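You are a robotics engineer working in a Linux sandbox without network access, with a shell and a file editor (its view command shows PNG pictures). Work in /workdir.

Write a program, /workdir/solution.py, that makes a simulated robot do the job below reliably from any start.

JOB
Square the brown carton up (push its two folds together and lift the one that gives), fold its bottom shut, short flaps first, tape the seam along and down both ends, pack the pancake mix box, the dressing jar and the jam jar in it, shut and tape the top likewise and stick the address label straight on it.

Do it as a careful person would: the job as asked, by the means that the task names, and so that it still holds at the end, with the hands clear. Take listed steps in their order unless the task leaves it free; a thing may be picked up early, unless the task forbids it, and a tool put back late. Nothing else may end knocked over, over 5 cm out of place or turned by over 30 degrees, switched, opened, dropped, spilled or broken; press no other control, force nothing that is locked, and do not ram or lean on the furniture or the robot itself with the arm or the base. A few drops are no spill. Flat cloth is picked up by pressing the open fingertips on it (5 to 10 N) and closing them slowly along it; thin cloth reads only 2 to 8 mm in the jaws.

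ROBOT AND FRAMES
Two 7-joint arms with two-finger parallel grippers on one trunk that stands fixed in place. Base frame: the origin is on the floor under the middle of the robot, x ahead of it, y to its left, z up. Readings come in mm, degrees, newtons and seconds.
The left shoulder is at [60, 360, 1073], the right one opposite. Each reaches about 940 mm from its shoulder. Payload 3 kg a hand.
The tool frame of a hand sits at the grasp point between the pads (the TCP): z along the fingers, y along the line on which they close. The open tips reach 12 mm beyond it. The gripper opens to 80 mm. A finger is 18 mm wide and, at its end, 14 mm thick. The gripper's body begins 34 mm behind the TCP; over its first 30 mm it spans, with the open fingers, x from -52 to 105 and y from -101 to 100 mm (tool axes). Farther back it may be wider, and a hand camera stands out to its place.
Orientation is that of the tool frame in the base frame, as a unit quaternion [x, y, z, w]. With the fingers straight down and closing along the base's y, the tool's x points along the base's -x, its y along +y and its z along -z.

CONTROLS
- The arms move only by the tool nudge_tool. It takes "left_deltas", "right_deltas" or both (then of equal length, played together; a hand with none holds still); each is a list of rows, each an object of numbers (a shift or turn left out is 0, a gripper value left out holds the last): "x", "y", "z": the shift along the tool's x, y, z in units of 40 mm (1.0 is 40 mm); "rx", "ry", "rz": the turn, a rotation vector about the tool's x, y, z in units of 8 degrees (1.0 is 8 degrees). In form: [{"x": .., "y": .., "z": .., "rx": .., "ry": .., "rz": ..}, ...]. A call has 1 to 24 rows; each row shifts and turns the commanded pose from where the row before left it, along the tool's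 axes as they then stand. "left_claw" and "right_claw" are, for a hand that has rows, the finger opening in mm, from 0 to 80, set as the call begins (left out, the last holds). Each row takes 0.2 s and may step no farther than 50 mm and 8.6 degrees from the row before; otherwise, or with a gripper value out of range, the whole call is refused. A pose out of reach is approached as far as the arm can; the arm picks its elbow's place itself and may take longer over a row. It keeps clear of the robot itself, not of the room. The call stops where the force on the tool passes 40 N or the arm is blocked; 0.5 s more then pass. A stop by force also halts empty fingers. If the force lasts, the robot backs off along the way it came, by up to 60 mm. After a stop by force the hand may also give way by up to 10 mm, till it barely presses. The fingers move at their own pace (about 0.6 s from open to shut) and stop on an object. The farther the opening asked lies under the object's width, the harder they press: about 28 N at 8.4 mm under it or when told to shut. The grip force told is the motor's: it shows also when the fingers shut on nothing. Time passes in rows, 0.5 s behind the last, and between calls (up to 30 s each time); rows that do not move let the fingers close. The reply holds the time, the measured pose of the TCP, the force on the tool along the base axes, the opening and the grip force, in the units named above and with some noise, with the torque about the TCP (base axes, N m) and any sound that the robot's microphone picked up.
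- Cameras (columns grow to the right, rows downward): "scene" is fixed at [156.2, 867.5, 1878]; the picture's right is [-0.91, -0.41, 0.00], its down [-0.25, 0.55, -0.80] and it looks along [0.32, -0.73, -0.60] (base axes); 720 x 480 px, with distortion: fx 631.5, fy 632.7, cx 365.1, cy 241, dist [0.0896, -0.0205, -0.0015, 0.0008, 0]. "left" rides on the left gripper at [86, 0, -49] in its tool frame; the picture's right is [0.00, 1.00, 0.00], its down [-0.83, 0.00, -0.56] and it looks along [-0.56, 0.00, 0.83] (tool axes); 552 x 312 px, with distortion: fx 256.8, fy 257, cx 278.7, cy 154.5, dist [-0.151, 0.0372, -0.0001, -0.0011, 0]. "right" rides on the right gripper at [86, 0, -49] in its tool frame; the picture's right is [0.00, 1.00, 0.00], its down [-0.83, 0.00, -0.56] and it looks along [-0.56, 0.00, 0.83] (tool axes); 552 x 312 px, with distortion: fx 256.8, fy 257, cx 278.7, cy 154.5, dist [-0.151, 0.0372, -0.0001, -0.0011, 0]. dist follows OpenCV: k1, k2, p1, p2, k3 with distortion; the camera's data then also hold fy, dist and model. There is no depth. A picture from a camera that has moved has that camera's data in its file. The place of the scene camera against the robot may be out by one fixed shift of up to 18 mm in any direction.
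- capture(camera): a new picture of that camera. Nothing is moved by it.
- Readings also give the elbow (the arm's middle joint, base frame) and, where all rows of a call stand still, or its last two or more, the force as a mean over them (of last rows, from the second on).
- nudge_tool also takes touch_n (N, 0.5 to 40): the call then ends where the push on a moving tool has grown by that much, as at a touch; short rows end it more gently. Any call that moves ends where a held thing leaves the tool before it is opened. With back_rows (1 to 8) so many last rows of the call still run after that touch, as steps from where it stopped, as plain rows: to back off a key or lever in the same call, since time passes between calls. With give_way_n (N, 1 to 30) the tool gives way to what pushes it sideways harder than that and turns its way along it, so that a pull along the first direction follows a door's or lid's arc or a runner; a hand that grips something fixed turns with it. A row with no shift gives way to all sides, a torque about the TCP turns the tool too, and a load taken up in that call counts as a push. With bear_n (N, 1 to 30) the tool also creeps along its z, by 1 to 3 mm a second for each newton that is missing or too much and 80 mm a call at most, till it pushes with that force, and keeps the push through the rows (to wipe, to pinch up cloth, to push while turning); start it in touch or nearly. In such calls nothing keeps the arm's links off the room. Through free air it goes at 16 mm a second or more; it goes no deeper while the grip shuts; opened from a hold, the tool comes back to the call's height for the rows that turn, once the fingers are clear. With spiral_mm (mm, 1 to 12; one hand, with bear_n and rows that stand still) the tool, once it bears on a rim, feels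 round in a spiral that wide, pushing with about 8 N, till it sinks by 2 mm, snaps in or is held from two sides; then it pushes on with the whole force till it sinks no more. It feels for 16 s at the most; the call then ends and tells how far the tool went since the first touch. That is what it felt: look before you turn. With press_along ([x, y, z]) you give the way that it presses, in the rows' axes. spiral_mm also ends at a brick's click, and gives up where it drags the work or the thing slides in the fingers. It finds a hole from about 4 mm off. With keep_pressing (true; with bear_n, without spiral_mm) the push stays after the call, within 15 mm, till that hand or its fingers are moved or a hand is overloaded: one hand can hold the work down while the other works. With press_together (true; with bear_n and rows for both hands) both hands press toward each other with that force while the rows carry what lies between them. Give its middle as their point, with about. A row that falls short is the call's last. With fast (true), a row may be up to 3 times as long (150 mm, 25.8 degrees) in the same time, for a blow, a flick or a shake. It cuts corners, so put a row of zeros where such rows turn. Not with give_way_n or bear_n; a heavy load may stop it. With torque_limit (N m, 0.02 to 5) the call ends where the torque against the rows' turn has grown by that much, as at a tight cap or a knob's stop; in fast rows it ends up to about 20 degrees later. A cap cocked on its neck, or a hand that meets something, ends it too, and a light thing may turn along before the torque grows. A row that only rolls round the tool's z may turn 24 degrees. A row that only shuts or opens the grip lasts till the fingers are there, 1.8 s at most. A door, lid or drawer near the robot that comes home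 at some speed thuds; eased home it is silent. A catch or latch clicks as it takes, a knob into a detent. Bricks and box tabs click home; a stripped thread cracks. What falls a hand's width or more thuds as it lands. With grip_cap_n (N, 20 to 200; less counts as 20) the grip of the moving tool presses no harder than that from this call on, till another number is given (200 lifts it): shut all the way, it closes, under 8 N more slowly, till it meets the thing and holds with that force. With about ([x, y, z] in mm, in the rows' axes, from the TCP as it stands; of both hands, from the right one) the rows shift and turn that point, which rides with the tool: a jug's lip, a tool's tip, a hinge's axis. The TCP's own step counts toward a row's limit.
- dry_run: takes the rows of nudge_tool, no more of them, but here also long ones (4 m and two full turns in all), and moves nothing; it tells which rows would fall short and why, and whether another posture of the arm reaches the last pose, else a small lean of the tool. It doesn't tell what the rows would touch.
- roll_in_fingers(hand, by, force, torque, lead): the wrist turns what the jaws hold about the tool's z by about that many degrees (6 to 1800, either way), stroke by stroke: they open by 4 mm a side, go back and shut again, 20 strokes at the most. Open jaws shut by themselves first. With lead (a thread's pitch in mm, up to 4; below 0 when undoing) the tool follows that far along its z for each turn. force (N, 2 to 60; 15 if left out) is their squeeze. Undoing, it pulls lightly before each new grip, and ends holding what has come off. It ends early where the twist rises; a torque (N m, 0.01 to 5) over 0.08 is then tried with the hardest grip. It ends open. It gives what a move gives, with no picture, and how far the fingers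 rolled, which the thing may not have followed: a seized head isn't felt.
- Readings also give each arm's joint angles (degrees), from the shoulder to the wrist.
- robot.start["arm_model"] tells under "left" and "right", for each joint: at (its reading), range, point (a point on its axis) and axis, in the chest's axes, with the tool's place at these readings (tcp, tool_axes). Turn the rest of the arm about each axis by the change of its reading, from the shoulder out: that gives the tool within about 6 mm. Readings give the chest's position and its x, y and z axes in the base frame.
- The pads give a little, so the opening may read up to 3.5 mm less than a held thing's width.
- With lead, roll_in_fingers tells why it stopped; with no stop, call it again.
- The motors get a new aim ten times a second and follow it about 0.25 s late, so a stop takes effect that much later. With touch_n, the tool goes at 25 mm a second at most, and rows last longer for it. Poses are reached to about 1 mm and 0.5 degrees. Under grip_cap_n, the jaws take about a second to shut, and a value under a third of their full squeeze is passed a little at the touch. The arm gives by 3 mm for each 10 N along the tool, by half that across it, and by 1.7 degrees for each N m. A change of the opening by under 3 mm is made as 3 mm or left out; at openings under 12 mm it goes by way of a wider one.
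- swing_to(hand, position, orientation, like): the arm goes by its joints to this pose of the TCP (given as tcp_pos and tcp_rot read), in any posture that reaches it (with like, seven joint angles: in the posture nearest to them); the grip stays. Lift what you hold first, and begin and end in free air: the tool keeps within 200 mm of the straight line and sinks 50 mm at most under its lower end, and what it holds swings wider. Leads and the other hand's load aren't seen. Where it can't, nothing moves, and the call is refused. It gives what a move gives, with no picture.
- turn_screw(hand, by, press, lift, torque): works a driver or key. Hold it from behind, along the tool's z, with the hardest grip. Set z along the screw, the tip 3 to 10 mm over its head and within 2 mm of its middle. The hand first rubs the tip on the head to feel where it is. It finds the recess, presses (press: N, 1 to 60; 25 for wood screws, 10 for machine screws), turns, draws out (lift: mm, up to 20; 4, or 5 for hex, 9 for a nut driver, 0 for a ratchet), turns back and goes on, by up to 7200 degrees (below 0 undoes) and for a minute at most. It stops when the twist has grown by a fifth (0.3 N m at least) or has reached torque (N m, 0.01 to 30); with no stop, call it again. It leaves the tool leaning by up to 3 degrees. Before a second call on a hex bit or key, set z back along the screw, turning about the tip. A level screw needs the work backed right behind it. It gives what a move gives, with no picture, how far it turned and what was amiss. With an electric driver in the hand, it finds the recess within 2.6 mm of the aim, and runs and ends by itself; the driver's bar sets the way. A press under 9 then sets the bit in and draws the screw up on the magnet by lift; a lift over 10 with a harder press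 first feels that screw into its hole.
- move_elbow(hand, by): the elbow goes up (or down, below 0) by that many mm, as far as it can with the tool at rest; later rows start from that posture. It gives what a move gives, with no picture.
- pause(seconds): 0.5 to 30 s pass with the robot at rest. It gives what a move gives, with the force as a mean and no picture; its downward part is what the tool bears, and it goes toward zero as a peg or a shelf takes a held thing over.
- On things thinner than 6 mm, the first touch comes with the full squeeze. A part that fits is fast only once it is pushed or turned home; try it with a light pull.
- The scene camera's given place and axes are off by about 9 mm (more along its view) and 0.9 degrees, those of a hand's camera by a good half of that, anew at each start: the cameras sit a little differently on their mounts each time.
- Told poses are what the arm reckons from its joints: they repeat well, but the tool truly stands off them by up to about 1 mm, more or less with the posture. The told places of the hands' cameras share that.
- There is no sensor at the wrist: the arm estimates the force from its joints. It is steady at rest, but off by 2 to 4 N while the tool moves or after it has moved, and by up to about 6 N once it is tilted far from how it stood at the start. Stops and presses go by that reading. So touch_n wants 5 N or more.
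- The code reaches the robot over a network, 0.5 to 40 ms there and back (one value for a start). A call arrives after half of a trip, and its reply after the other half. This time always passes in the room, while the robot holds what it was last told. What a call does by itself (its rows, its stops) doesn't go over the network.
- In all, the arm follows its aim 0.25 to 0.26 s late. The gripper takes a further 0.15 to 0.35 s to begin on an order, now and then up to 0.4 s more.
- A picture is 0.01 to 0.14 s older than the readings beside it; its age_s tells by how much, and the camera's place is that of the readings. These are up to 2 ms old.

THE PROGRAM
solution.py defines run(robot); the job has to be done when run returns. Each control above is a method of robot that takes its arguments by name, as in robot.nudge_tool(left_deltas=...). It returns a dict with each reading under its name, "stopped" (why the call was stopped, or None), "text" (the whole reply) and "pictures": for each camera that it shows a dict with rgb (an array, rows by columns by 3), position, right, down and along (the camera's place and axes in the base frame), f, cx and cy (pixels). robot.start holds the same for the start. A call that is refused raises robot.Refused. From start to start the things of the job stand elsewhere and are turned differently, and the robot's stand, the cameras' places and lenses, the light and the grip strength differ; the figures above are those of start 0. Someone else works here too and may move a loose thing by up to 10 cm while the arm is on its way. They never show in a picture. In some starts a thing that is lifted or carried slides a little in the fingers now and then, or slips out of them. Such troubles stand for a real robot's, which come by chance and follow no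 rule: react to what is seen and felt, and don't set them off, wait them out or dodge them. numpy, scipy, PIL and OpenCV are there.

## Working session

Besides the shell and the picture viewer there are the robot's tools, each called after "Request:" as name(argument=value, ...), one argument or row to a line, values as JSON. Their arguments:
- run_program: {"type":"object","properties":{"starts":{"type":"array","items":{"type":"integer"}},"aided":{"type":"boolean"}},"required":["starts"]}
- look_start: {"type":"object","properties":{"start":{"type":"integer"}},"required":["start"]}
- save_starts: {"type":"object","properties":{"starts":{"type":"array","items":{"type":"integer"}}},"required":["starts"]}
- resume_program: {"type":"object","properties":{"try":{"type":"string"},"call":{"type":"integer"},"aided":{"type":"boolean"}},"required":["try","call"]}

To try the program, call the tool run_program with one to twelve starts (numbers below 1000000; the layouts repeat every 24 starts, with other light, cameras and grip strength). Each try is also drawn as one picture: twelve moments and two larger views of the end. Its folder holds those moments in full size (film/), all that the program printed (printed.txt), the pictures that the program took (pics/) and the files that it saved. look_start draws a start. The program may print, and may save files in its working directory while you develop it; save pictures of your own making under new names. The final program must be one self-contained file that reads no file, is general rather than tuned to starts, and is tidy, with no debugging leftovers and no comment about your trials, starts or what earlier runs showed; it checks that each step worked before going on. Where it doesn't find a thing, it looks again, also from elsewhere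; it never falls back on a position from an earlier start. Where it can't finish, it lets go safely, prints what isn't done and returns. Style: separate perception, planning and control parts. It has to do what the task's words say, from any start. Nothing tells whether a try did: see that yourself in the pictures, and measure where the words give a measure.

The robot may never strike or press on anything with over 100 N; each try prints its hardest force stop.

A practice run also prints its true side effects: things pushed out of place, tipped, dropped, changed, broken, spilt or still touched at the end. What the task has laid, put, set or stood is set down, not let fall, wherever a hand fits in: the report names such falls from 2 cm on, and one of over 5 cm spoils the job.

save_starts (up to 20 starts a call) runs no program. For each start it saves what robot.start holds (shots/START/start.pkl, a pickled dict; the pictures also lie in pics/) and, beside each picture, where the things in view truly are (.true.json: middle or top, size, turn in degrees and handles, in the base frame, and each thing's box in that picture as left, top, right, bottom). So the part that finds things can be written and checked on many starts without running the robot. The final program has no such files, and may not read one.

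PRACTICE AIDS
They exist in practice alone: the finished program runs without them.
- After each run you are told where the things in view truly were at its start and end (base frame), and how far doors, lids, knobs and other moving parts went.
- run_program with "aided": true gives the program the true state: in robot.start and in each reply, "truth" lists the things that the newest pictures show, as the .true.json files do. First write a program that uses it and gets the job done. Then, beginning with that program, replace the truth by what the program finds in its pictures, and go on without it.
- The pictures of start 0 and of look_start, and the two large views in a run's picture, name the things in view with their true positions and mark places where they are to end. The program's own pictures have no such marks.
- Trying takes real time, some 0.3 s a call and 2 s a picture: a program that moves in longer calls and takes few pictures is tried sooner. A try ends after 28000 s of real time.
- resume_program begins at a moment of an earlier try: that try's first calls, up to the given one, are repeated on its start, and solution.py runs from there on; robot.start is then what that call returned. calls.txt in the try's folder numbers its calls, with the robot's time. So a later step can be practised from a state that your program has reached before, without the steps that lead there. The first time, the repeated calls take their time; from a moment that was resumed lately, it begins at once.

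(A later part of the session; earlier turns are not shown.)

Request:
run_program(
  starts=[48,49,50,51,55,57,60,62,64,66,68,69],
  aided=false,
)

```text
start 48: the program ran to its end; ended at 1566 s after 677 calls; force stops 0; side effects: none; picture: runs/089_start48/film.png
truly, at the start (base frame, mm): brown carton middle [740.0, -252.0, 742.0], turned -101.0 degrees; pancake mix box middle [627.0, -73.0, 761.0], turned -150.0 degrees; brown carton inside top [696.0, -243.0, 818.0], turned -101.0 degrees; dressing jar middle [825.0, -71.0, 772.0], turned 68.0 degrees; jam jar middle [775.0, 23.0, 772.0], turned -4.0 degrees; address label middle [674.0, -591.0, 815.0], turned -107.0 degrees; brown carton back bottom flap middle [623.0, -382.0, 751.0], turned to 0.0 degrees (shut 90.0, open 0.0); brown carton right bottom flap middle [621.0, -412.0, 744.0], turned to -0.0 degrees (shut 90.0, open 0.0); brown carton left bottom flap middle [663.0, -206.0, 748.0], turned to 0.0 degrees (shut 90.0, open 0.0); brown carton right wall middle [704.0, -429.0, 744.0], turned to 2.0 degrees (shut 90.0, open 0.0); brown carton back wall middle [710.0, -399.0, 751.0], turned to 178.0 degrees (shut 90.0, open 0.0); label feeder middle [699.0, -598.0, 777.0], turned -107.0 degrees; brown carton front bottom flap middle [653.0, -235.0, 742.0], turned to 0.0 degrees (shut 90.0, open 0.0); brown carton left wall middle [746.0, -223.0, 748.0], turned to 2.0 degrees (shut 90.0, open 0.0)
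truly, at the end (base frame, mm): brown carton middle [645.0, -283.0, 792.0], turned 178.0 degrees; pancake mix box middle [644.0, -205.0, 764.0], turned 89.0 degrees; brown carton inside top [647.0, -206.0, 748.0], turned 178.0 degrees; dressing jar middle [703.0, -206.0, 780.0], turned 73.0 degrees; jam jar middle [589.0, -202.0, 780.0], turned 146.0 degrees; address label middle [653.0, -169.0, 845.0], turned -92.0 degrees; label feeder middle [699.0, -598.0, 777.0], turned -107.0 degrees; brown carton front top flap middle [646.0, -244.0, 843.0], turned to 90.1 degrees (shut 90.0, open 0.0); brown carton right top flap middle [575.0, -202.0, 839.0], turned to 89.9 degrees (shut 90.0, open 0.0)
truly, parts that move: brown carton back bottom flap turns from 90 (shut) to 0 (open) degrees: 0 at the start, -0.9 to 90.3 on the way, 90 at the end; brown carton right bottom flap turns from 90 (shut) to 0 (open) degrees: -0 at the start, -0.1 to 108.2 on the way, 89.7 at the end; brown carton left bottom flap turns from 90 (shut) to 0 (open) degrees: 0 at the start, 0 to 105.7 on the way, 89.7 at the end; brown carton right wall turns from 90 (shut) to 0 (open) degrees: 2 at the start, 2 to 135 on the way, 87.6 at the end; brown carton back wall turns from 90 (shut) to 0 (open) degrees: 178 at the start, 45 to 178 on the way, 92.4 at the end; brown carton front bottom flap turns from 90 (shut) to 0 (open) degrees: 0 at the start, -0.9 to 90.3 on the way, 90 at the end; brown carton left wall turns from 90 (shut) to 0 (open) degrees: 2 at the start, 2 to 135 on the way, 87.6 at the end; brown carton right top flap turns from 90 (shut) to 0 (open) degrees: -0 at the start, -0 to 108.6 on the way, 89.9 at the end
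DONE 1566

start 49: the program ran to its end; ended at 1521 s after 667 calls; force stops 0; side effects: none; picture: runs/089_start49/film.png
truly, at the start (base frame, mm): brown carton middle [647.0, -283.0, 742.0], turned -81.0 degrees; pancake mix box middle [620.0, -51.0, 761.0], turned -74.0 degrees; brown carton inside top [603.0, -290.0, 818.0], turned -81.0 degrees; dressing jar middle [750.0, -15.0, 772.0], turned -46.0 degrees; jam jar middle [732.0, -99.0, 772.0], turned -108.0 degrees; address label middle [657.0, -616.0, 815.0], turned -76.0 degrees; brown carton back bottom flap middle [582.0, -445.0, 751.0], turned to 0.0 degrees (shut 90.0, open 0.0); brown carton front bottom flap middle [559.0, -297.0, 742.0], turned to 0.0 degrees (shut 90.0, open 0.0); brown carton back wall middle [670.0, -431.0, 751.0], turned to 178.0 degrees (shut 90.0, open 0.0); brown carton left bottom flap middle [558.0, -267.0, 748.0], turned to 0.0 degrees (shut 90.0, open 0.0); label feeder middle [682.0, -609.0, 777.0], turned -76.0 degrees; brown carton left wall middle [642.0, -253.0, 748.0], turned to 2.0 degrees (shut 90.0, open 0.0); brown carton back top flap middle [758.0, -417.0, 751.0], turned to 0.0 degrees (shut 90.0, open 0.0); brown carton front top flap middle [734.0, -269.0, 742.0], turned to 0.0 degrees (shut 90.0, open 0.0); brown carton left top flap middle [726.0, -240.0, 748.0], turned to 0.0 degrees (shut 90.0, open 0.0)
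truly, at the end (base frame, mm): brown carton middle [647.0, -284.0, 792.0], turned 179.0 degrees; pancake mix box middle [645.0, -205.0, 764.0], turned -91.0 degrees; brown carton inside top [649.0, -207.0, 748.0], turned 179.0 degrees; dressing jar middle [703.0, -209.0, 780.0], turned 27.0 degrees; jam jar middle [588.0, -208.0, 780.0], turned 98.0 degrees; address label middle [653.0, -172.0, 845.0], turned -91.0 degrees; label feeder middle [682.0, -609.0, 777.0], turned -76.0 degrees; brown carton front top flap middle [648.0, -246.0, 843.0], turned to 90.1 degrees (shut 90.0, open 0.0); brown carton right top flap middle [577.0, -205.0, 839.0], turned to 89.9 degrees (shut 90.0, open 0.0)
truly, parts that move: brown carton back bottom flap turns from 90 (shut) to 0 (open) degrees: 0 at the start, -1.5 to 90.3 on the way, 90 at the end; brown carton front bottom flap turns from 90 (shut) to 0 (open) degrees: 0 at the start, -0.5 to 90.3 on the way, 90 at the end; brown carton back wall turns from 90 (shut) to 0 (open) degrees: 178 at the start, 45 to 178 on the way, 92.1 at the end; brown carton left bottom flap turns from 90 (shut) to 0 (open) degrees: 0 at the start, 0 to 106.2 on the way, 89.7 at the end; brown carton left wall turns from 90 (shut) to 0 (open) degrees: 2 at the start, 2 to 135 on the way, 87.9 at the end; brown carton back top flap turns from 90 (shut) to 0 (open) degrees: 0 at the start, -97.9 to 90.3 on the way, 90.3 at the end; brown carton front top flap turns from 90 (shut) to 0 (open) degrees: 0 at the start, -98 to 90.3 on the way, 90.1 at the end; brown carton left top flap turns from 90 (shut) to 0 (open) degrees: 0 at the start, -0.6 to 108.5 on the way, 89.9 at the end
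DONE 1521

start 50: the program ran to its end; ended at 1622 s after 701 calls; force stops 0; side effects: none; picture: runs/089_start50/film.png
truly, at the start (base frame, mm): brown carton middle [660.0, -272.0, 742.0], turned -73.0 degrees; pancake mix box middle [751.0, 20.0, 761.0], turned -179.0 degrees; brown carton inside top [618.0, -285.0, 818.0], turned -73.0 degrees; dressing jar middle [776.0, -77.0, 772.0], turned 52.0 degrees; jam jar middle [620.0, -77.0, 772.0], turned -162.0 degrees; address label middle [688.0, -606.0, 815.0], turned -81.0 degrees; brown carton back bottom flap middle [618.0, -441.0, 751.0], turned to 0.0 degrees (shut 90.0, open 0.0); brown carton front bottom flap middle [575.0, -297.0, 742.0], turned to 0.0 degrees (shut 90.0, open 0.0); brown carton left bottom flap middle [570.0, -268.0, 748.0], turned to 0.0 degrees (shut 90.0, open 0.0); brown carton back wall middle [703.0, -416.0, 751.0], turned to 178.0 degrees (shut 90.0, open 0.0); brown carton left wall middle [652.0, -243.0, 748.0], turned to 2.0 degrees (shut 90.0, open 0.0); label feeder middle [713.0, -602.0, 777.0], turned -81.0 degrees; brown carton back top flap middle [788.0, -390.0, 751.0], turned to 0.0 degrees (shut 90.0, open 0.0); brown carton left top flap middle [733.0, -219.0, 748.0], turned to 0.0 degrees (shut 90.0, open 0.0); brown carton front top flap middle [745.0, -247.0, 742.0], turned to 0.0 degrees (shut 90.0, open 0.0); leaflet middle [963.0, -97.0, 885.0], turned -91.0 degrees
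truly, at the end (base frame, mm): brown carton middle [646.0, -287.0, 792.0], turned 178.0 degrees; pancake mix box middle [648.0, -210.0, 764.0], turned -92.0 degrees; brown carton inside top [649.0, -210.0, 748.0], turned 178.0 degrees; dressing jar middle [705.0, -213.0, 780.0], turned -6.0 degrees; jam jar middle [591.0, -208.0, 780.0], turned -62.0 degrees; address label middle [655.0, -173.0, 845.0], turned -92.0 degrees; brown carton front top flap middle [647.0, -249.0, 843.0], turned to 90.1 degrees (shut 90.0, open 0.0); brown carton right top flap middle [577.0, -206.0, 839.0], turned to 90.0 degrees (shut 90.0, open 0.0); label feeder middle [714.0, -602.0, 777.0], turned -81.0 degrees
truly, parts that move: brown carton back bottom flap turns from 90 (shut) to 0 (open) degrees: 0 at the start, -2.1 to 90.3 on the way, 90 at the end; brown carton front bottom flap turns from 90 (shut) to 0 (open) degrees: 0 at the start, -0.6 to 90.3 on the way, 90 at the end; brown carton left bottom flap turns from 90 (shut) to 0 (open) degrees: 0 at the start, 0 to 105 on the way, 89.7 at the end; brown carton back wall turns from 90 (shut) to 0 (open) degrees: 178 at the start, 45 to 178 on the way, 92.2 at the end; brown carton left wall turns from 90 (shut) to 0 (open) degrees: 2 at the start, 2 to 135 on the way, 87.8 at the end; brown carton back top flap turns from 90 (shut) to 0 (open) degrees: 0 at the start, -97.2 to 90.3 on the way, 90.3 at the end; brown carton left top flap turns from 90 (shut) to 0 (open) degrees: 0 at the start, -1.8 to 108.9 on the way, 90 at the end; brown carton front top flap turns from 90 (shut) to 0 (open) degrees: 0 at the start, -97.9 to 90.3 on the way, 90.1 at the end
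DONE 1622

start 51: the program ran to its end; ended at 1658 s after 731 calls; force stops 0; side effects: none; picture: runs/089_start51/film.png
truly, at the start (base frame, mm): brown carton middle [665.0, -228.0, 742.0], turned -91.0 degrees; pancake mix box middle [639.0, 30.0, 761.0], turned 61.0 degrees; brown carton inside top [621.0, -228.0, 818.0], turned -91.0 degrees; dressing jar middle [672.0, -77.0, 772.0], turned 80.0 degrees; jam jar middle [811.0, -58.0, 772.0], turned 18.0 degrees; address label middle [715.0, -578.0, 815.0], turned -97.0 degrees; brown carton back bottom flap middle [574.0, -377.0, 751.0], turned to 0.0 degrees (shut 90.0, open 0.0); brown carton right bottom flap middle [578.0, -407.0, 744.0], turned to -0.0 degrees (shut 90.0, open 0.0); brown carton back wall middle [663.0, -378.0, 751.0], turned to 178.0 degrees (shut 90.0, open 0.0); brown carton right wall middle [663.0, -408.0, 744.0], turned to 2.0 degrees (shut 90.0, open 0.0); brown carton front bottom flap middle [576.0, -227.0, 742.0], turned to 0.0 degrees (shut 90.0, open 0.0); brown carton left bottom flap middle [581.0, -197.0, 748.0], turned to 0.0 degrees (shut 90.0, open 0.0); brown carton back top flap middle [752.0, -379.0, 751.0], turned to 0.0 degrees (shut 90.0, open 0.0); brown carton right top flap middle [748.0, -409.0, 744.0], turned to -0.0 degrees (shut 90.0, open 0.0); label feeder middle [741.0, -581.0, 777.0], turned -97.0 degrees; brown carton left wall middle [666.0, -198.0, 748.0], turned to 2.0 degrees (shut 90.0, open 0.0)
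truly, at the end (base frame, mm): brown carton middle [649.0, -280.0, 792.0], turned 179.0 degrees; pancake mix box middle [647.0, -199.0, 764.0], turned -91.0 degrees; brown carton inside top [650.0, -203.0, 748.0], turned 179.0 degrees; dressing jar middle [708.0, -204.0, 780.0], turned 77.0 degrees; jam jar middle [591.0, -200.0, 780.0], turned 143.0 degrees; address label middle [651.0, -167.0, 845.0], turned -90.0 degrees; brown carton front top flap middle [649.0, -241.0, 843.0], turned to 90.1 degrees (shut 90.0, open 0.0); brown carton right top flap middle [578.0, -200.0, 839.0], turned to 89.9 degrees (shut 90.0, open 0.0)
truly, parts that move: brown carton back bottom flap turns from 90 (shut) to 0 (open) degrees: 0 at the start, -1.7 to 90.3 on the way, 90 at the end; brown carton right bottom flap turns from 90 (shut) to 0 (open) degrees: -0 at the start, -0.2 to 108.2 on the way, 89.7 at the end; brown carton back wall turns from 90 (shut) to 0 (open) degrees: 178 at the start, 45.2 to 178 on the way, 92.5 at the end; brown carton right wall turns from 90 (shut) to 0 (open) degrees: 2 at the start, 2 to 134.8 on the way, 87.5 at the end; brown carton front bottom flap turns from 90 (shut) to 0 (open) degrees: 0 at the start, -0.9 to 90.3 on the way, 90 at the end; brown carton left bottom flap turns from 90 (shut) to 0 (open) degrees: 0 at the start, 0 to 109 on the way, 89.7 at the end; brown carton back top flap turns from 90 (shut) to 0 (open) degrees: 0 at the start, -97.6 to 90.3 on the way, 90.2 at the end; brown carton right top flap turns from 90 (shut) to 0 (open) degrees: -0 at the start, -0 to 107.6 on the way, 89.9 at the end
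DONE 1658

start 55: the program ran to its end; ended at 1584 s after 704 calls; force stops 0; side effects: none; picture: runs/089_start55/film.png
truly, at the start (base frame, mm): brown carton middle [707.0, -255.0, 742.0], turned -90.0 degrees; pancake mix box middle [638.0, 47.0, 761.0], turned -108.0 degrees; brown carton inside top [662.0, -255.0, 818.0], turned -90.0 degrees; dressing jar middle [617.0, -99.0, 772.0], turned -44.0 degrees; jam jar middle [784.0, 63.0, 772.0], turned 93.0 degrees; address label middle [687.0, -615.0, 815.0], turned -90.0 degrees; brown carton back bottom flap middle [618.0, -405.0, 751.0], turned to 0.0 degrees (shut 90.0, open 0.0); brown carton right bottom flap middle [622.0, -435.0, 744.0], turned to -0.0 degrees (shut 90.0, open 0.0); brown carton front bottom flap middle [618.0, -255.0, 742.0], turned to 0.0 degrees (shut 90.0, open 0.0); brown carton left bottom flap middle [622.0, -225.0, 748.0], turned to 0.0 degrees (shut 90.0, open 0.0); brown carton back wall middle [707.0, -405.0, 751.0], turned to 178.0 degrees (shut 90.0, open 0.0); brown carton left wall middle [707.0, -225.0, 748.0], turned to 2.0 degrees (shut 90.0, open 0.0)
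truly, at the end (base frame, mm): brown carton middle [645.0, -282.0, 792.0], turned 176.0 degrees; dressing jar middle [707.0, -211.0, 780.0], turned 24.0 degrees; jam jar middle [590.0, -203.0, 780.0], turned -84.0 degrees; address label middle [652.0, -169.0, 845.0], turned -95.0 degrees; brown carton front top flap middle [648.0, -244.0, 843.0], turned to 90.1 degrees (shut 90.0, open 0.0); brown carton right top flap middle [579.0, -199.0, 839.0], turned to 89.9 degrees (shut 90.0, open 0.0); label feeder middle [713.0, -615.0, 777.0], turned -90.0 degrees
truly, parts that move: brown carton back bottom flap turns from 90 (shut) to 0 (open) degrees: 0 at the start, -1.7 to 90.3 on the way, 90 at the end; brown carton right bottom flap turns from 90 (shut) to 0 (open) degrees: -0 at the start, -0.1 to 109.4 on the way, 89.7 at the end; brown carton front bottom flap turns from 90 (shut) to 0 (open) degrees: 0 at the start, -1.6 to 90.3 on the way, 90 at the end; brown carton left bottom flap turns from 90 (shut) to 0 (open) degrees: 0 at the start, 0 to 105.2 on the way, 89.7 at the end; brown carton back wall turns from 90 (shut) to 0 (open) degrees: 178 at the start, 45 to 178 on the way, 92.3 at the end; brown carton left wall turns from 90 (shut) to 0 (open) degrees: 2 at the start, 2 to 135 on the way, 87.7 at the end; brown carton back top flap turns from 90 (shut) to 0 (open) degrees: 0 at the start, -97.7 to 90.3 on the way, 90.2 at the end; brown carton left top flap turns from 90 (shut) to 0 (open) degrees: 0 at the start, -0.8 to 109.1 on the way, 89.9 at the end
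DONE 1584

start 57: the program ran to its end; ended at 1606 s after 715 calls; force stops 0; side effects: none; picture: runs/089_start57/film.png
truly, at the start (base frame, mm): brown carton middle [707.0, -255.0, 742.0], turned -90.0 degrees; pancake mix box middle [657.0, -83.0, 761.0], turned -139.0 degrees; brown carton inside top [662.0, -255.0, 818.0], turned -90.0 degrees; dressing jar middle [826.0, 21.0, 772.0], turned 108.0 degrees; jam jar middle [693.0, 88.0, 772.0], turned 3.0 degrees; address label middle [687.0, -615.0, 815.0], turned -90.0 degrees; brown carton back bottom flap middle [618.0, -405.0, 751.0], turned to 0.0 degrees (shut 90.0, open 0.0); brown carton front bottom flap middle [618.0, -255.0, 742.0], turned to 0.0 degrees (shut 90.0, open 0.0); brown carton right bottom flap middle [622.0, -435.0, 744.0], turned to -0.0 degrees (shut 90.0, open 0.0); brown carton left bottom flap middle [622.0, -225.0, 748.0], turned to 0.0 degrees (shut 90.0, open 0.0); brown carton back wall middle [707.0, -405.0, 751.0], turned to 178.0 degrees (shut 90.0, open 0.0); brown carton right wall middle [707.0, -435.0, 744.0], turned to 2.0 degrees (shut 90.0, open 0.0); brown carton left wall middle [707.0, -225.0, 748.0], turned to 2.0 degrees (shut 90.0, open 0.0)
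truly, at the end (base frame, mm): brown carton middle [645.0, -282.0, 792.0], turned 178.0 degrees; dressing jar middle [707.0, -207.0, 780.0], turned 158.0 degrees; jam jar middle [592.0, -201.0, 780.0], turned 128.0 degrees; address label middle [647.0, -169.0, 845.0], turned -92.0 degrees; brown carton front top flap middle [646.0, -244.0, 843.0], turned to 90.1 degrees (shut 90.0, open 0.0); brown carton right top flap middle [576.0, -202.0, 839.0], turned to 89.8 degrees (shut 90.0, open 0.0); label feeder middle [713.0, -615.0, 777.0], turned -90.0 degrees
truly, parts that move: brown carton back bottom flap turns from 90 (shut) to 0 (open) degrees: 0 at the start, -1.4 to 90.3 on the way, 90 at the end; brown carton front bottom flap turns from 90 (shut) to 0 (open) degrees: 0 at the start, -0.4 to 90.3 on the way, 90 at the end; brown carton right bottom flap turns from 90 (shut) to 0 (open) degrees: -0 at the start, -0.1 to 109.2 on the way, 89.7 at the end; brown carton left bottom flap turns from 90 (shut) to 0 (open) degrees: 0 at the start, 0 to 108.2 on the way, 89.7 at the end; brown carton back wall turns from 90 (shut) to 0 (open) degrees: 178 at the start, 45 to 178 on the way, 92.2 at the end; brown carton right wall turns from 90 (shut) to 0 (open) degrees: 2 at the start, 2 to 135 on the way, 87.8 at the end; brown carton left wall turns from 90 (shut) to 0 (open) degrees: 2 at the start, 2 to 135 on the way, 87.8 at the end; brown carton back top flap turns from 90 (shut) to 0 (open) degrees: 0 at the start, -97.8 to 90.3 on the way, 90.1 at the end
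DONE 1606

start 60: the program ran to its end; ended at 1568 s after 695 calls; force stops 0; side effects: none; picture: runs/089_start60/film.png
truly, at the start (base frame, mm): brown carton middle [659.0, -230.0, 742.0], turned -91.0 degrees; pancake mix box middle [613.0, -52.0, 761.0], turned 0.0 degrees; brown carton inside top [614.0, -229.0, 818.0], turned -91.0 degrees; dressing jar middle [806.0, -34.0, 772.0], turned 122.0 degrees; jam jar middle [630.0, 37.0, 772.0], turned -76.0 degrees; address label middle [688.0, -590.0, 815.0], turned -88.0 degrees; brown carton back bottom flap middle [569.0, -379.0, 751.0], turned to 0.0 degrees (shut 90.0, open 0.0); brown carton right bottom flap middle [572.0, -409.0, 744.0], turned to -0.0 degrees (shut 90.0, open 0.0); brown carton front bottom flap middle [570.0, -229.0, 742.0], turned to 0.0 degrees (shut 90.0, open 0.0); brown carton left bottom flap middle [574.0, -199.0, 748.0], turned to 0.0 degrees (shut 90.0, open 0.0); brown carton back wall middle [657.0, -380.0, 751.0], turned to 178.0 degrees (shut 90.0, open 0.0); brown carton left wall middle [659.0, -200.0, 748.0], turned to 2.0 degrees (shut 90.0, open 0.0); brown carton left top flap middle [744.0, -201.0, 748.0], turned to 0.0 degrees (shut 90.0, open 0.0); leaflet middle [964.0, -108.0, 885.0], turned -88.0 degrees; brown carton front top flap middle [748.0, -231.0, 742.0], turned to 0.0 degrees (shut 90.0, open 0.0); brown carton back top flap middle [746.0, -381.0, 751.0], turned to 0.0 degrees (shut 90.0, open 0.0)
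truly, at the end (base frame, mm): brown carton middle [645.0, -283.0, 792.0], turned 178.0 degrees; pancake mix box middle [645.0, -207.0, 764.0], turned -92.0 degrees; brown carton inside top [647.0, -206.0, 748.0], turned 178.0 degrees; dressing jar middle [705.0, -208.0, 780.0], turned 116.0 degrees; jam jar middle [587.0, -203.0, 780.0], turned 145.0 degrees; address label middle [653.0, -169.0, 845.0], turned -92.0 degrees; brown carton front top flap middle [646.0, -245.0, 843.0], turned to 90.1 degrees (shut 90.0, open 0.0); brown carton right top flap middle [576.0, -203.0, 839.0], turned to 89.9 degrees (shut 90.0, open 0.0); label feeder middle [714.0, -589.0, 777.0], turned -87.0 degrees
truly, parts that move: brown carton back bottom flap turns from 90 (shut) to 0 (open) degrees: 0 at the start, -1.4 to 90.3 on the way, 90 at the end; brown carton right bottom flap turns from 90 (shut) to 0 (open) degrees: -0 at the start, -0.1 to 108.7 on the way, 89.7 at the end; brown carton front bottom flap turns from 90 (shut) to 0 (open) degrees: 0 at the start, -1.4 to 90.3 on the way, 90 at the end; brown carton left bottom flap turns from 90 (shut) to 0 (open) degrees: 0 at the start, 0 to 108.9 on the way, 89.7 at the end; brown carton back wall turns from 90 (shut) to 0 (open) degrees: 178 at the start, 45 to 178 on the way, 92.1 at the end; brown carton left wall turns from 90 (shut) to 0 (open) degrees: 2 at the start, 2 to 135 on the way, 87.9 at the end; brown carton left top flap turns from 90 (shut) to 0 (open) degrees: 0 at the start, -0.7 to 109.3 on the way, 89.9 at the end; brown carton front top flap turns from 90 (shut) to 0 (open) degrees: 0 at the start, -97.8 to 90.3 on the way, 90.1 at the end
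DONE 1568

start 62: the program ran to its end; ended at 1139 s after 508 calls; force stops 0; side effects: none; picture: runs/089_start62/film.png
truly, at the start (base frame, mm): brown carton middle [707.0, -255.0, 742.0], turned -90.0 degrees; pancake mix box middle [665.0, 72.0, 761.0], turned -45.0 degrees; brown carton inside top [662.0, -255.0, 818.0], turned -90.0 degrees; dressing jar middle [810.0, -85.0, 772.0], turned 26.0 degrees; jam jar middle [774.0, 36.0, 772.0], turned -124.0 degrees; address label middle [687.0, -615.0, 815.0], turned -90.0 degrees; brown carton back bottom flap middle [618.0, -405.0, 751.0], turned to 0.0 degrees (shut 90.0, open 0.0); brown carton right bottom flap middle [622.0, -435.0, 744.0], turned to -0.0 degrees (shut 90.0, open 0.0); brown carton front bottom flap middle [618.0, -255.0, 742.0], turned to 0.0 degrees (shut 90.0, open 0.0); brown carton back wall middle [707.0, -405.0, 751.0], turned to 178.0 degrees (shut 90.0, open 0.0); brown carton left bottom flap middle [622.0, -225.0, 748.0], turned to 0.0 degrees (shut 90.0, open 0.0); label feeder middle [713.0, -615.0, 777.0], turned -90.0 degrees; brown carton left wall middle [707.0, -225.0, 748.0], turned to 2.0 degrees (shut 90.0, open 0.0); brown carton back top flap middle [796.0, -405.0, 751.0], turned to 0.0 degrees (shut 90.0, open 0.0)
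truly, at the end (base frame, mm): brown carton middle [647.0, -272.0, 866.0], turned 2.0 degrees; pancake mix box middle [665.0, 72.0, 761.0], turned -45.0 degrees; brown carton inside top [645.0, -196.0, 911.0], turned 2.0 degrees; dressing jar middle [810.0, -85.0, 772.0], turned 26.0 degrees; jam jar middle [774.0, 36.0, 772.0], turned -124.0 degrees; address label middle [687.0, -615.0, 815.0], turned -90.0 degrees; brown carton left bottom flap middle [580.0, -199.0, 913.0], turned to 90.0 degrees (shut 90.0, open 0.0); brown carton front bottom flap middle [646.0, -234.0, 917.0], turned to 90.2 degrees (shut 90.0, open 0.0); brown carton left wall middle [541.0, -199.0, 866.0], turned to 87.6 degrees (shut 90.0, open 0.0); label feeder middle [713.0, -615.0, 777.0], turned -90.0 degrees
truly, parts that move: brown carton back bottom flap turns from 90 (shut) to 0 (open) degrees: 0 at the start, -1.8 to 90.3 on the way, 90.3 at the end; brown carton right bottom flap turns from 90 (shut) to 0 (open) degrees: -0 at the start, -0.1 to 108.7 on the way, 90 at the end; brown carton front bottom flap turns from 90 (shut) to 0 (open) degrees: 0 at the start, -1.4 to 90.3 on the way, 90.2 at the end; brown carton back wall turns from 90 (shut) to 0 (open) degrees: 178 at the start, 45 to 178 on the way, 92.4 at the end; brown carton left bottom flap turns from 90 (shut) to 0 (open) degrees: 0 at the start, 0 to 110.2 on the way, 90 at the end; brown carton left wall turns from 90 (shut) to 0 (open) degrees: 2 at the start, 2 to 135 on the way, 87.6 at the end; brown carton back top flap turns from 90 (shut) to 0 (open) degrees: 0 at the start, -0.3 to 12.9 on the way, 1.6 at the end; brown carton left top flap turns from 90 (shut) to 0 (open) degrees: 0 at the start, 0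 to 0 on the way, 0 at the end
FAIL the tape has not stuck all along the seam and down both ends

start 64: the program ran to its end; ended at 1636 s after 726 calls; force stops 0; side effects: none; picture: runs/089_start64/film.png
truly, at the start (base frame, mm): brown carton middle [679.0, -221.0, 742.0], turned -81.0 degrees; pancake mix box middle [802.0, -12.0, 761.0], turned 102.0 degrees; brown carton inside top [635.0, -228.0, 818.0], turned -81.0 degrees; dressing jar middle [611.0, 5.0, 772.0], turned -25.0 degrees; jam jar middle [703.0, -24.0, 772.0], turned 148.0 degrees; address label middle [651.0, -586.0, 815.0], turned -117.0 degrees; brown carton back bottom flap middle [615.0, -383.0, 751.0], turned to 0.0 degrees (shut 90.0, open 0.0); brown carton left bottom flap middle [590.0, -205.0, 748.0], turned to 0.0 degrees (shut 90.0, open 0.0); brown carton front bottom flap middle [591.0, -235.0, 742.0], turned to 0.0 degrees (shut 90.0, open 0.0); brown carton left wall middle [674.0, -191.0, 748.0], turned to 2.0 degrees (shut 90.0, open 0.0); brown carton back wall middle [702.0, -369.0, 751.0], turned to 178.0 degrees (shut 90.0, open 0.0); label feeder middle [674.0, -598.0, 777.0], turned -117.0 degrees; brown carton left top flap middle [758.0, -178.0, 748.0], turned to 0.0 degrees (shut 90.0, open 0.0); brown carton back top flap middle [790.0, -355.0, 751.0], turned to 0.0 degrees (shut 90.0, open 0.0); brown carton front top flap middle [767.0, -207.0, 742.0], turned to 0.0 degrees (shut 90.0, open 0.0)
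truly, at the end (base frame, mm): brown carton middle [645.0, -281.0, 792.0], turned 178.0 degrees; pancake mix box middle [645.0, -203.0, 764.0], turned 89.0 degrees; dressing jar middle [704.0, -205.0, 780.0], turned 58.0 degrees; address label middle [649.0, -168.0, 845.0], turned -92.0 degrees; label feeder middle [674.0, -598.0, 777.0], turned -117.0 degrees; brown carton front top flap middle [646.0, -243.0, 843.0], turned to 90.1 degrees (shut 90.0, open 0.0); brown carton right top flap middle [576.0, -200.0, 839.0], turned to 89.9 degrees (shut 90.0, open 0.0)
truly, parts that move: brown carton back bottom flap turns from 90 (shut) to 0 (open) degrees: 0 at the start, -0.6 to 90.3 on the way, 90 at the end; brown carton left bottom flap turns from 90 (shut) to 0 (open) degrees: 0 at the start, 0 to 109.8 on the way, 89.7 at the end; brown carton front bottom flap turns from 90 (shut) to 0 (open) degrees: 0 at the start, -0.6 to 90.3 on the way, 90 at the end; brown carton left wall turns from 90 (shut) to 0 (open) degrees: 2 at the start, 2 to 135 on the way, 87.8 at the end; brown carton back wall turns from 90 (shut) to 0 (open) degrees: 178 at the start, 45 to 178 on the way, 92.2 at the end; brown carton left top flap turns from 90 (shut) to 0 (open) degrees: 0 at the start, -0.3 to 109.2 on the way, 89.9 at the end; brown carton back top flap turns from 90 (shut) to 0 (open) degrees: 0 at the start, -98.3 to 90.3 on the way, 90.2 at the end; brown carton front top flap turns from 90 (shut) to 0 (open) degrees: 0 at the start, -97.7 to 90.3 on the way, 90.1 at the end
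DONE 1636

start 66: the program ran to its end; ended at 2057 s after 898 calls; force stops 0; side effects: none; picture: runs/089_start66/film.png
truly, at the start (base frame, mm): brown carton middle [664.0, -209.0, 742.0], turned -78.0 degrees; pancake mix box middle [614.0, -4.0, 761.0], turned -79.0 degrees; brown carton inside top [620.0, -218.0, 818.0], turned -78.0 degrees; dressing jar middle [795.0, -48.0, 772.0], turned 93.0 degrees; jam jar middle [715.0, 15.0, 772.0], turned 140.0 degrees; address label middle [637.0, -576.0, 815.0], turned -97.0 degrees; brown carton back bottom flap middle [608.0, -374.0, 751.0], turned to 0.0 degrees (shut 90.0, open 0.0); brown carton right bottom flap middle [618.0, -402.0, 744.0], turned to -0.0 degrees (shut 90.0, open 0.0); brown carton left wall middle [658.0, -179.0, 748.0], turned to 2.0 degrees (shut 90.0, open 0.0); brown carton left bottom flap middle [575.0, -197.0, 748.0], turned to 0.0 degrees (shut 90.0, open 0.0); label feeder middle [663.0, -579.0, 777.0], turned -97.0 degrees; brown carton front bottom flap middle [577.0, -227.0, 742.0], turned to 0.0 degrees (shut 90.0, open 0.0); brown carton back wall middle [695.0, -356.0, 751.0], turned to 178.0 degrees (shut 90.0, open 0.0); brown carton left top flap middle [741.0, -162.0, 748.0], turned to 0.0 degrees (shut 90.0, open 0.0); brown carton right wall middle [701.0, -385.0, 744.0], turned to 2.0 degrees (shut 90.0, open 0.0); brown carton front top flap middle [751.0, -191.0, 742.0], turned to 0.0 degrees (shut 90.0, open 0.0)
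truly, at the end (base frame, mm): brown carton middle [645.0, -285.0, 792.0], turned 178.0 degrees; dressing jar middle [701.0, -212.0, 780.0], turned -179.0 degrees; jam jar middle [586.0, -213.0, 780.0], turned -11.0 degrees; address label middle [645.0, -173.0, 845.0], turned -92.0 degrees; label feeder middle [663.0, -580.0, 777.0], turned -97.0 degrees; brown carton front top flap middle [646.0, -247.0, 843.0], turned to 90.1 degrees (shut 90.0, open 0.0); brown carton right top flap middle [576.0, -204.0, 839.0], turned to 89.9 degrees (shut 90.0, open 0.0)
truly, parts that move: brown carton back bottom flap turns from 90 (shut) to 0 (open) degrees: 0 at the start, -1.8 to 90.3 on the way, 90 at the end; brown carton right bottom flap turns from 90 (shut) to 0 (open) degrees: -0 at the start, -0 to 109.2 on the way, 89.7 at the end; brown carton left wall turns from 90 (shut) to 0 (open) degrees: 2 at the start, 2 to 135 on the way, 87.7 at the end; brown carton left bottom flap turns from 90 (shut) to 0 (open) degrees: 0 at the start, 0 to 110.6 on the way, 89.7 at the end; brown carton front bottom flap turns from 90 (shut) to 0 (open) degrees: 0 at the start, -1.5 to 90.3 on the way, 90 at the end; brown carton back wall turns from 90 (shut) to 0 (open) degrees: 178 at the start, 45 to 178 on the way, 92.3 at the end; brown carton left top flap turns from 90 (shut) to 0 (open) degrees: 0 at the start, -0.8 to 109.7 on the way, 89.8 at the end; brown carton right wall turns from 90 (shut) to 0 (open) degrees: 2 at the start, 2 to 135 on the way, 87.7 at the end
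DONE 2057

start 68: the program ran to its end; ended at 839 s after 336 calls; force stops 0; side effects: none; picture: runs/089_start68/film.png
truly, at the start (base frame, mm): brown carton middle [665.0, -221.0, 742.0], turned -81.0 degrees; pancake mix box middle [663.0, -49.0, 761.0], turned 3.0 degrees; brown carton inside top [621.0, -227.0, 818.0], turned -81.0 degrees; dressing jar middle [641.0, 65.0, 772.0], turned -3.0 degrees; jam jar middle [833.0, 58.0, 772.0], turned -115.0 degrees; address label middle [731.0, -588.0, 815.0], turned -119.0 degrees; brown carton back bottom flap middle [600.0, -382.0, 751.0], turned to 0.0 degrees (shut 90.0, open 0.0); brown carton right bottom flap middle [608.0, -411.0, 744.0], turned to -0.0 degrees (shut 90.0, open 0.0); brown carton front bottom flap middle [578.0, -234.0, 742.0], turned to 0.0 degrees (shut 90.0, open 0.0); brown carton left bottom flap middle [577.0, -204.0, 748.0], turned to 0.0 degrees (shut 90.0, open 0.0); brown carton back wall middle [688.0, -369.0, 751.0], turned to 178.0 degrees (shut 90.0, open 0.0); brown carton left wall middle [661.0, -191.0, 748.0], turned to 2.0 degrees (shut 90.0, open 0.0); brown carton back top flap middle [776.0, -356.0, 751.0], turned to 0.0 degrees (shut 90.0, open 0.0); label feeder middle [754.0, -600.0, 777.0], turned -119.0 degrees
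truly, at the end (base frame, mm): brown carton middle [651.0, -292.0, 792.0], turned -180.0 degrees; pancake mix box middle [736.0, 21.0, 761.0], turned 93.0 degrees; dressing jar middle [641.0, 65.0, 772.0], turned -3.0 degrees; jam jar middle [857.0, -2.0, 772.0], turned -118.0 degrees; address label middle [731.0, -588.0, 815.0], turned -119.0 degrees; brown carton front top flap middle [651.0, -292.0, 881.0], turned to 0.2 degrees (shut 90.0, open 0.0); brown carton right top flap middle [541.0, -216.0, 877.0], turned to 0.3 degrees (shut 90.0, open 0.0); brown carton right wall middle [541.0, -216.0, 792.0], turned to 87.8 degrees (shut 90.0, open 0.0)
truly, parts that move: brown carton back bottom flap turns from 90 (shut) to 0 (open) degrees: 0 at the start, -1 to 90.3 on the way, 90.1 at the end; brown carton right bottom flap turns from 90 (shut) to 0 (open) degrees: -0 at the start, -0 to 109.5 on the way, 89.8 at the end; brown carton front bottom flap turns from 90 (shut) to 0 (open) degrees: 0 at the start, 0 to 90.3 on the way, 90.1 at the end; brown carton left bottom flap turns from 90 (shut) to 0 (open) degrees: 0 at the start, 0 to 106.7 on the way, 89.8 at the end; brown carton back wall turns from 90 (shut) to 0 (open) degrees: 178 at the start, 45 to 178 on the way, 92.2 at the end; brown carton left wall turns from 90 (shut) to 0 (open) degrees: 2 at the start, 2 to 135 on the way, 87.8 at the end; brown carton back top flap turns from 90 (shut) to 0 (open) degrees: 0 at the start, -0.4 to 12.1 on the way, 0.9 at the end; brown carton left top flap turns from 90 (shut) to 0 (open) degrees: 0 at the start, 0 to 0 on the way, 0 at the end
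FAIL the jam jar cannot be shifted

start 69: the program ran to its end; ended at 594 s after 293 calls; force stops 0; side effects: none; picture: runs/089_start69/film.png
truly, at the start (base frame, mm): brown carton middle [656.0, -264.0, 742.0], turned -67.0 degrees; pancake mix box middle [696.0, 43.0, 761.0], turned 90.0 degrees; brown carton inside top [615.0, -281.0, 818.0], turned -67.0 degrees; dressing jar middle [817.0, 80.0, 772.0], turned -142.0 degrees; jam jar middle [774.0, -73.0, 772.0], turned 9.0 degrees; address label middle [628.0, -643.0, 815.0], turned -115.0 degrees; brown carton left bottom flap middle [566.0, -269.0, 748.0], turned to 0.0 degrees (shut 90.0, open 0.0); brown carton front bottom flap middle [574.0, -298.0, 742.0], turned to 0.0 degrees (shut 90.0, open 0.0); brown carton back bottom flap middle [632.0, -436.0, 751.0], turned to 0.0 degrees (shut 90.0, open 0.0); brown carton right bottom flap middle [648.0, -463.0, 744.0], turned to -0.0 degrees (shut 90.0, open 0.0); leaflet middle [956.0, -96.0, 885.0], turned -90.0 degrees; brown carton left wall middle [644.0, -236.0, 748.0], turned to 2.0 degrees (shut 90.0, open 0.0); brown carton left top flap middle [723.0, -203.0, 748.0], turned to 0.0 degrees (shut 90.0, open 0.0); brown carton back wall middle [714.0, -402.0, 751.0], turned to 178.0 degrees (shut 90.0, open 0.0); brown carton front top flap middle [738.0, -229.0, 742.0], turned to 0.0 degrees (shut 90.0, open 0.0); label feeder middle [652.0, -654.0, 777.0], turned -115.0 degrees
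truly, at the end (base frame, mm): brown carton middle [612.0, -285.0, 866.0], turned -6.0 degrees; pancake mix box middle [724.0, 49.0, 761.0], turned 90.0 degrees; brown carton inside top [620.0, -209.0, 911.0], turned -6.0 degrees; dressing jar middle [817.0, 80.0, 772.0], turned -142.0 degrees; jam jar middle [633.0, 81.0, 772.0], turned 9.0 degrees; address label middle [628.0, -643.0, 815.0], turned -115.0 degrees; brown carton front bottom flap middle [615.0, -255.0, 940.0], turned to 52.4 degrees (shut 90.0, open 0.0); brown carton left bottom flap middle [554.0, -203.0, 914.0], turned to 88.2 degrees (shut 90.0, open 0.0); brown carton left wall middle [516.0, -197.0, 866.0], turned to 88.4 degrees (shut 90.0, open 0.0); label feeder middle [652.0, -654.0, 777.0], turned -115.0 degrees; brown carton front top flap middle [612.0, -285.0, 778.0], turned to -0.2 degrees (shut 90.0, open 0.0); brown carton back bottom flap middle [629.0, -163.0, 940.0], turned to 52.5 degrees (shut 90.0, open 0.0); brown carton right bottom flap middle [691.0, -216.0, 914.0], turned to 88.3 degrees (shut 90.0, open 0.0)
truly, parts that move: brown carton left bottom flap turns from 90 (shut) to 0 (open) degrees: 0 at the start, 0 to 105.6 on the way, 88.2 at the end; brown carton front bottom flap turns from 90 (shut) to 0 (open) degrees: 0 at the start, -0.6 to 90.3 on the way, 52.4 at the end; brown carton back bottom flap turns from 90 (shut) to 0 (open) degrees: 0 at the start, -2.7 to 90.3 on the way, 52.5 at the end; brown carton right bottom flap turns from 90 (shut) to 0 (open) degrees: -0 at the start, -0.1 to 109.8 on the way, 88.3 at the end; brown carton left wall turns from 90 (shut) to 0 (open) degrees: 2 at the start, 2 to 134.8 on the way, 88.4 at the end; brown carton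 left top flap turns from 90 (shut) to 0 (open) degrees: 0 at the start, 0 to 0 on the way, -0 at the end; brown carton back wall turns from 90 (shut) to 0 (open) degrees: 178 at the start, 45.2 to 178 on the way, 91.6 at the end; brown carton front top flap turns from 90 (shut) to 0 (open) degrees: 0 at the start, -6.3 to 2.7 on the way, -0.2 at the end
FAIL the tape gun is not to be seen
```

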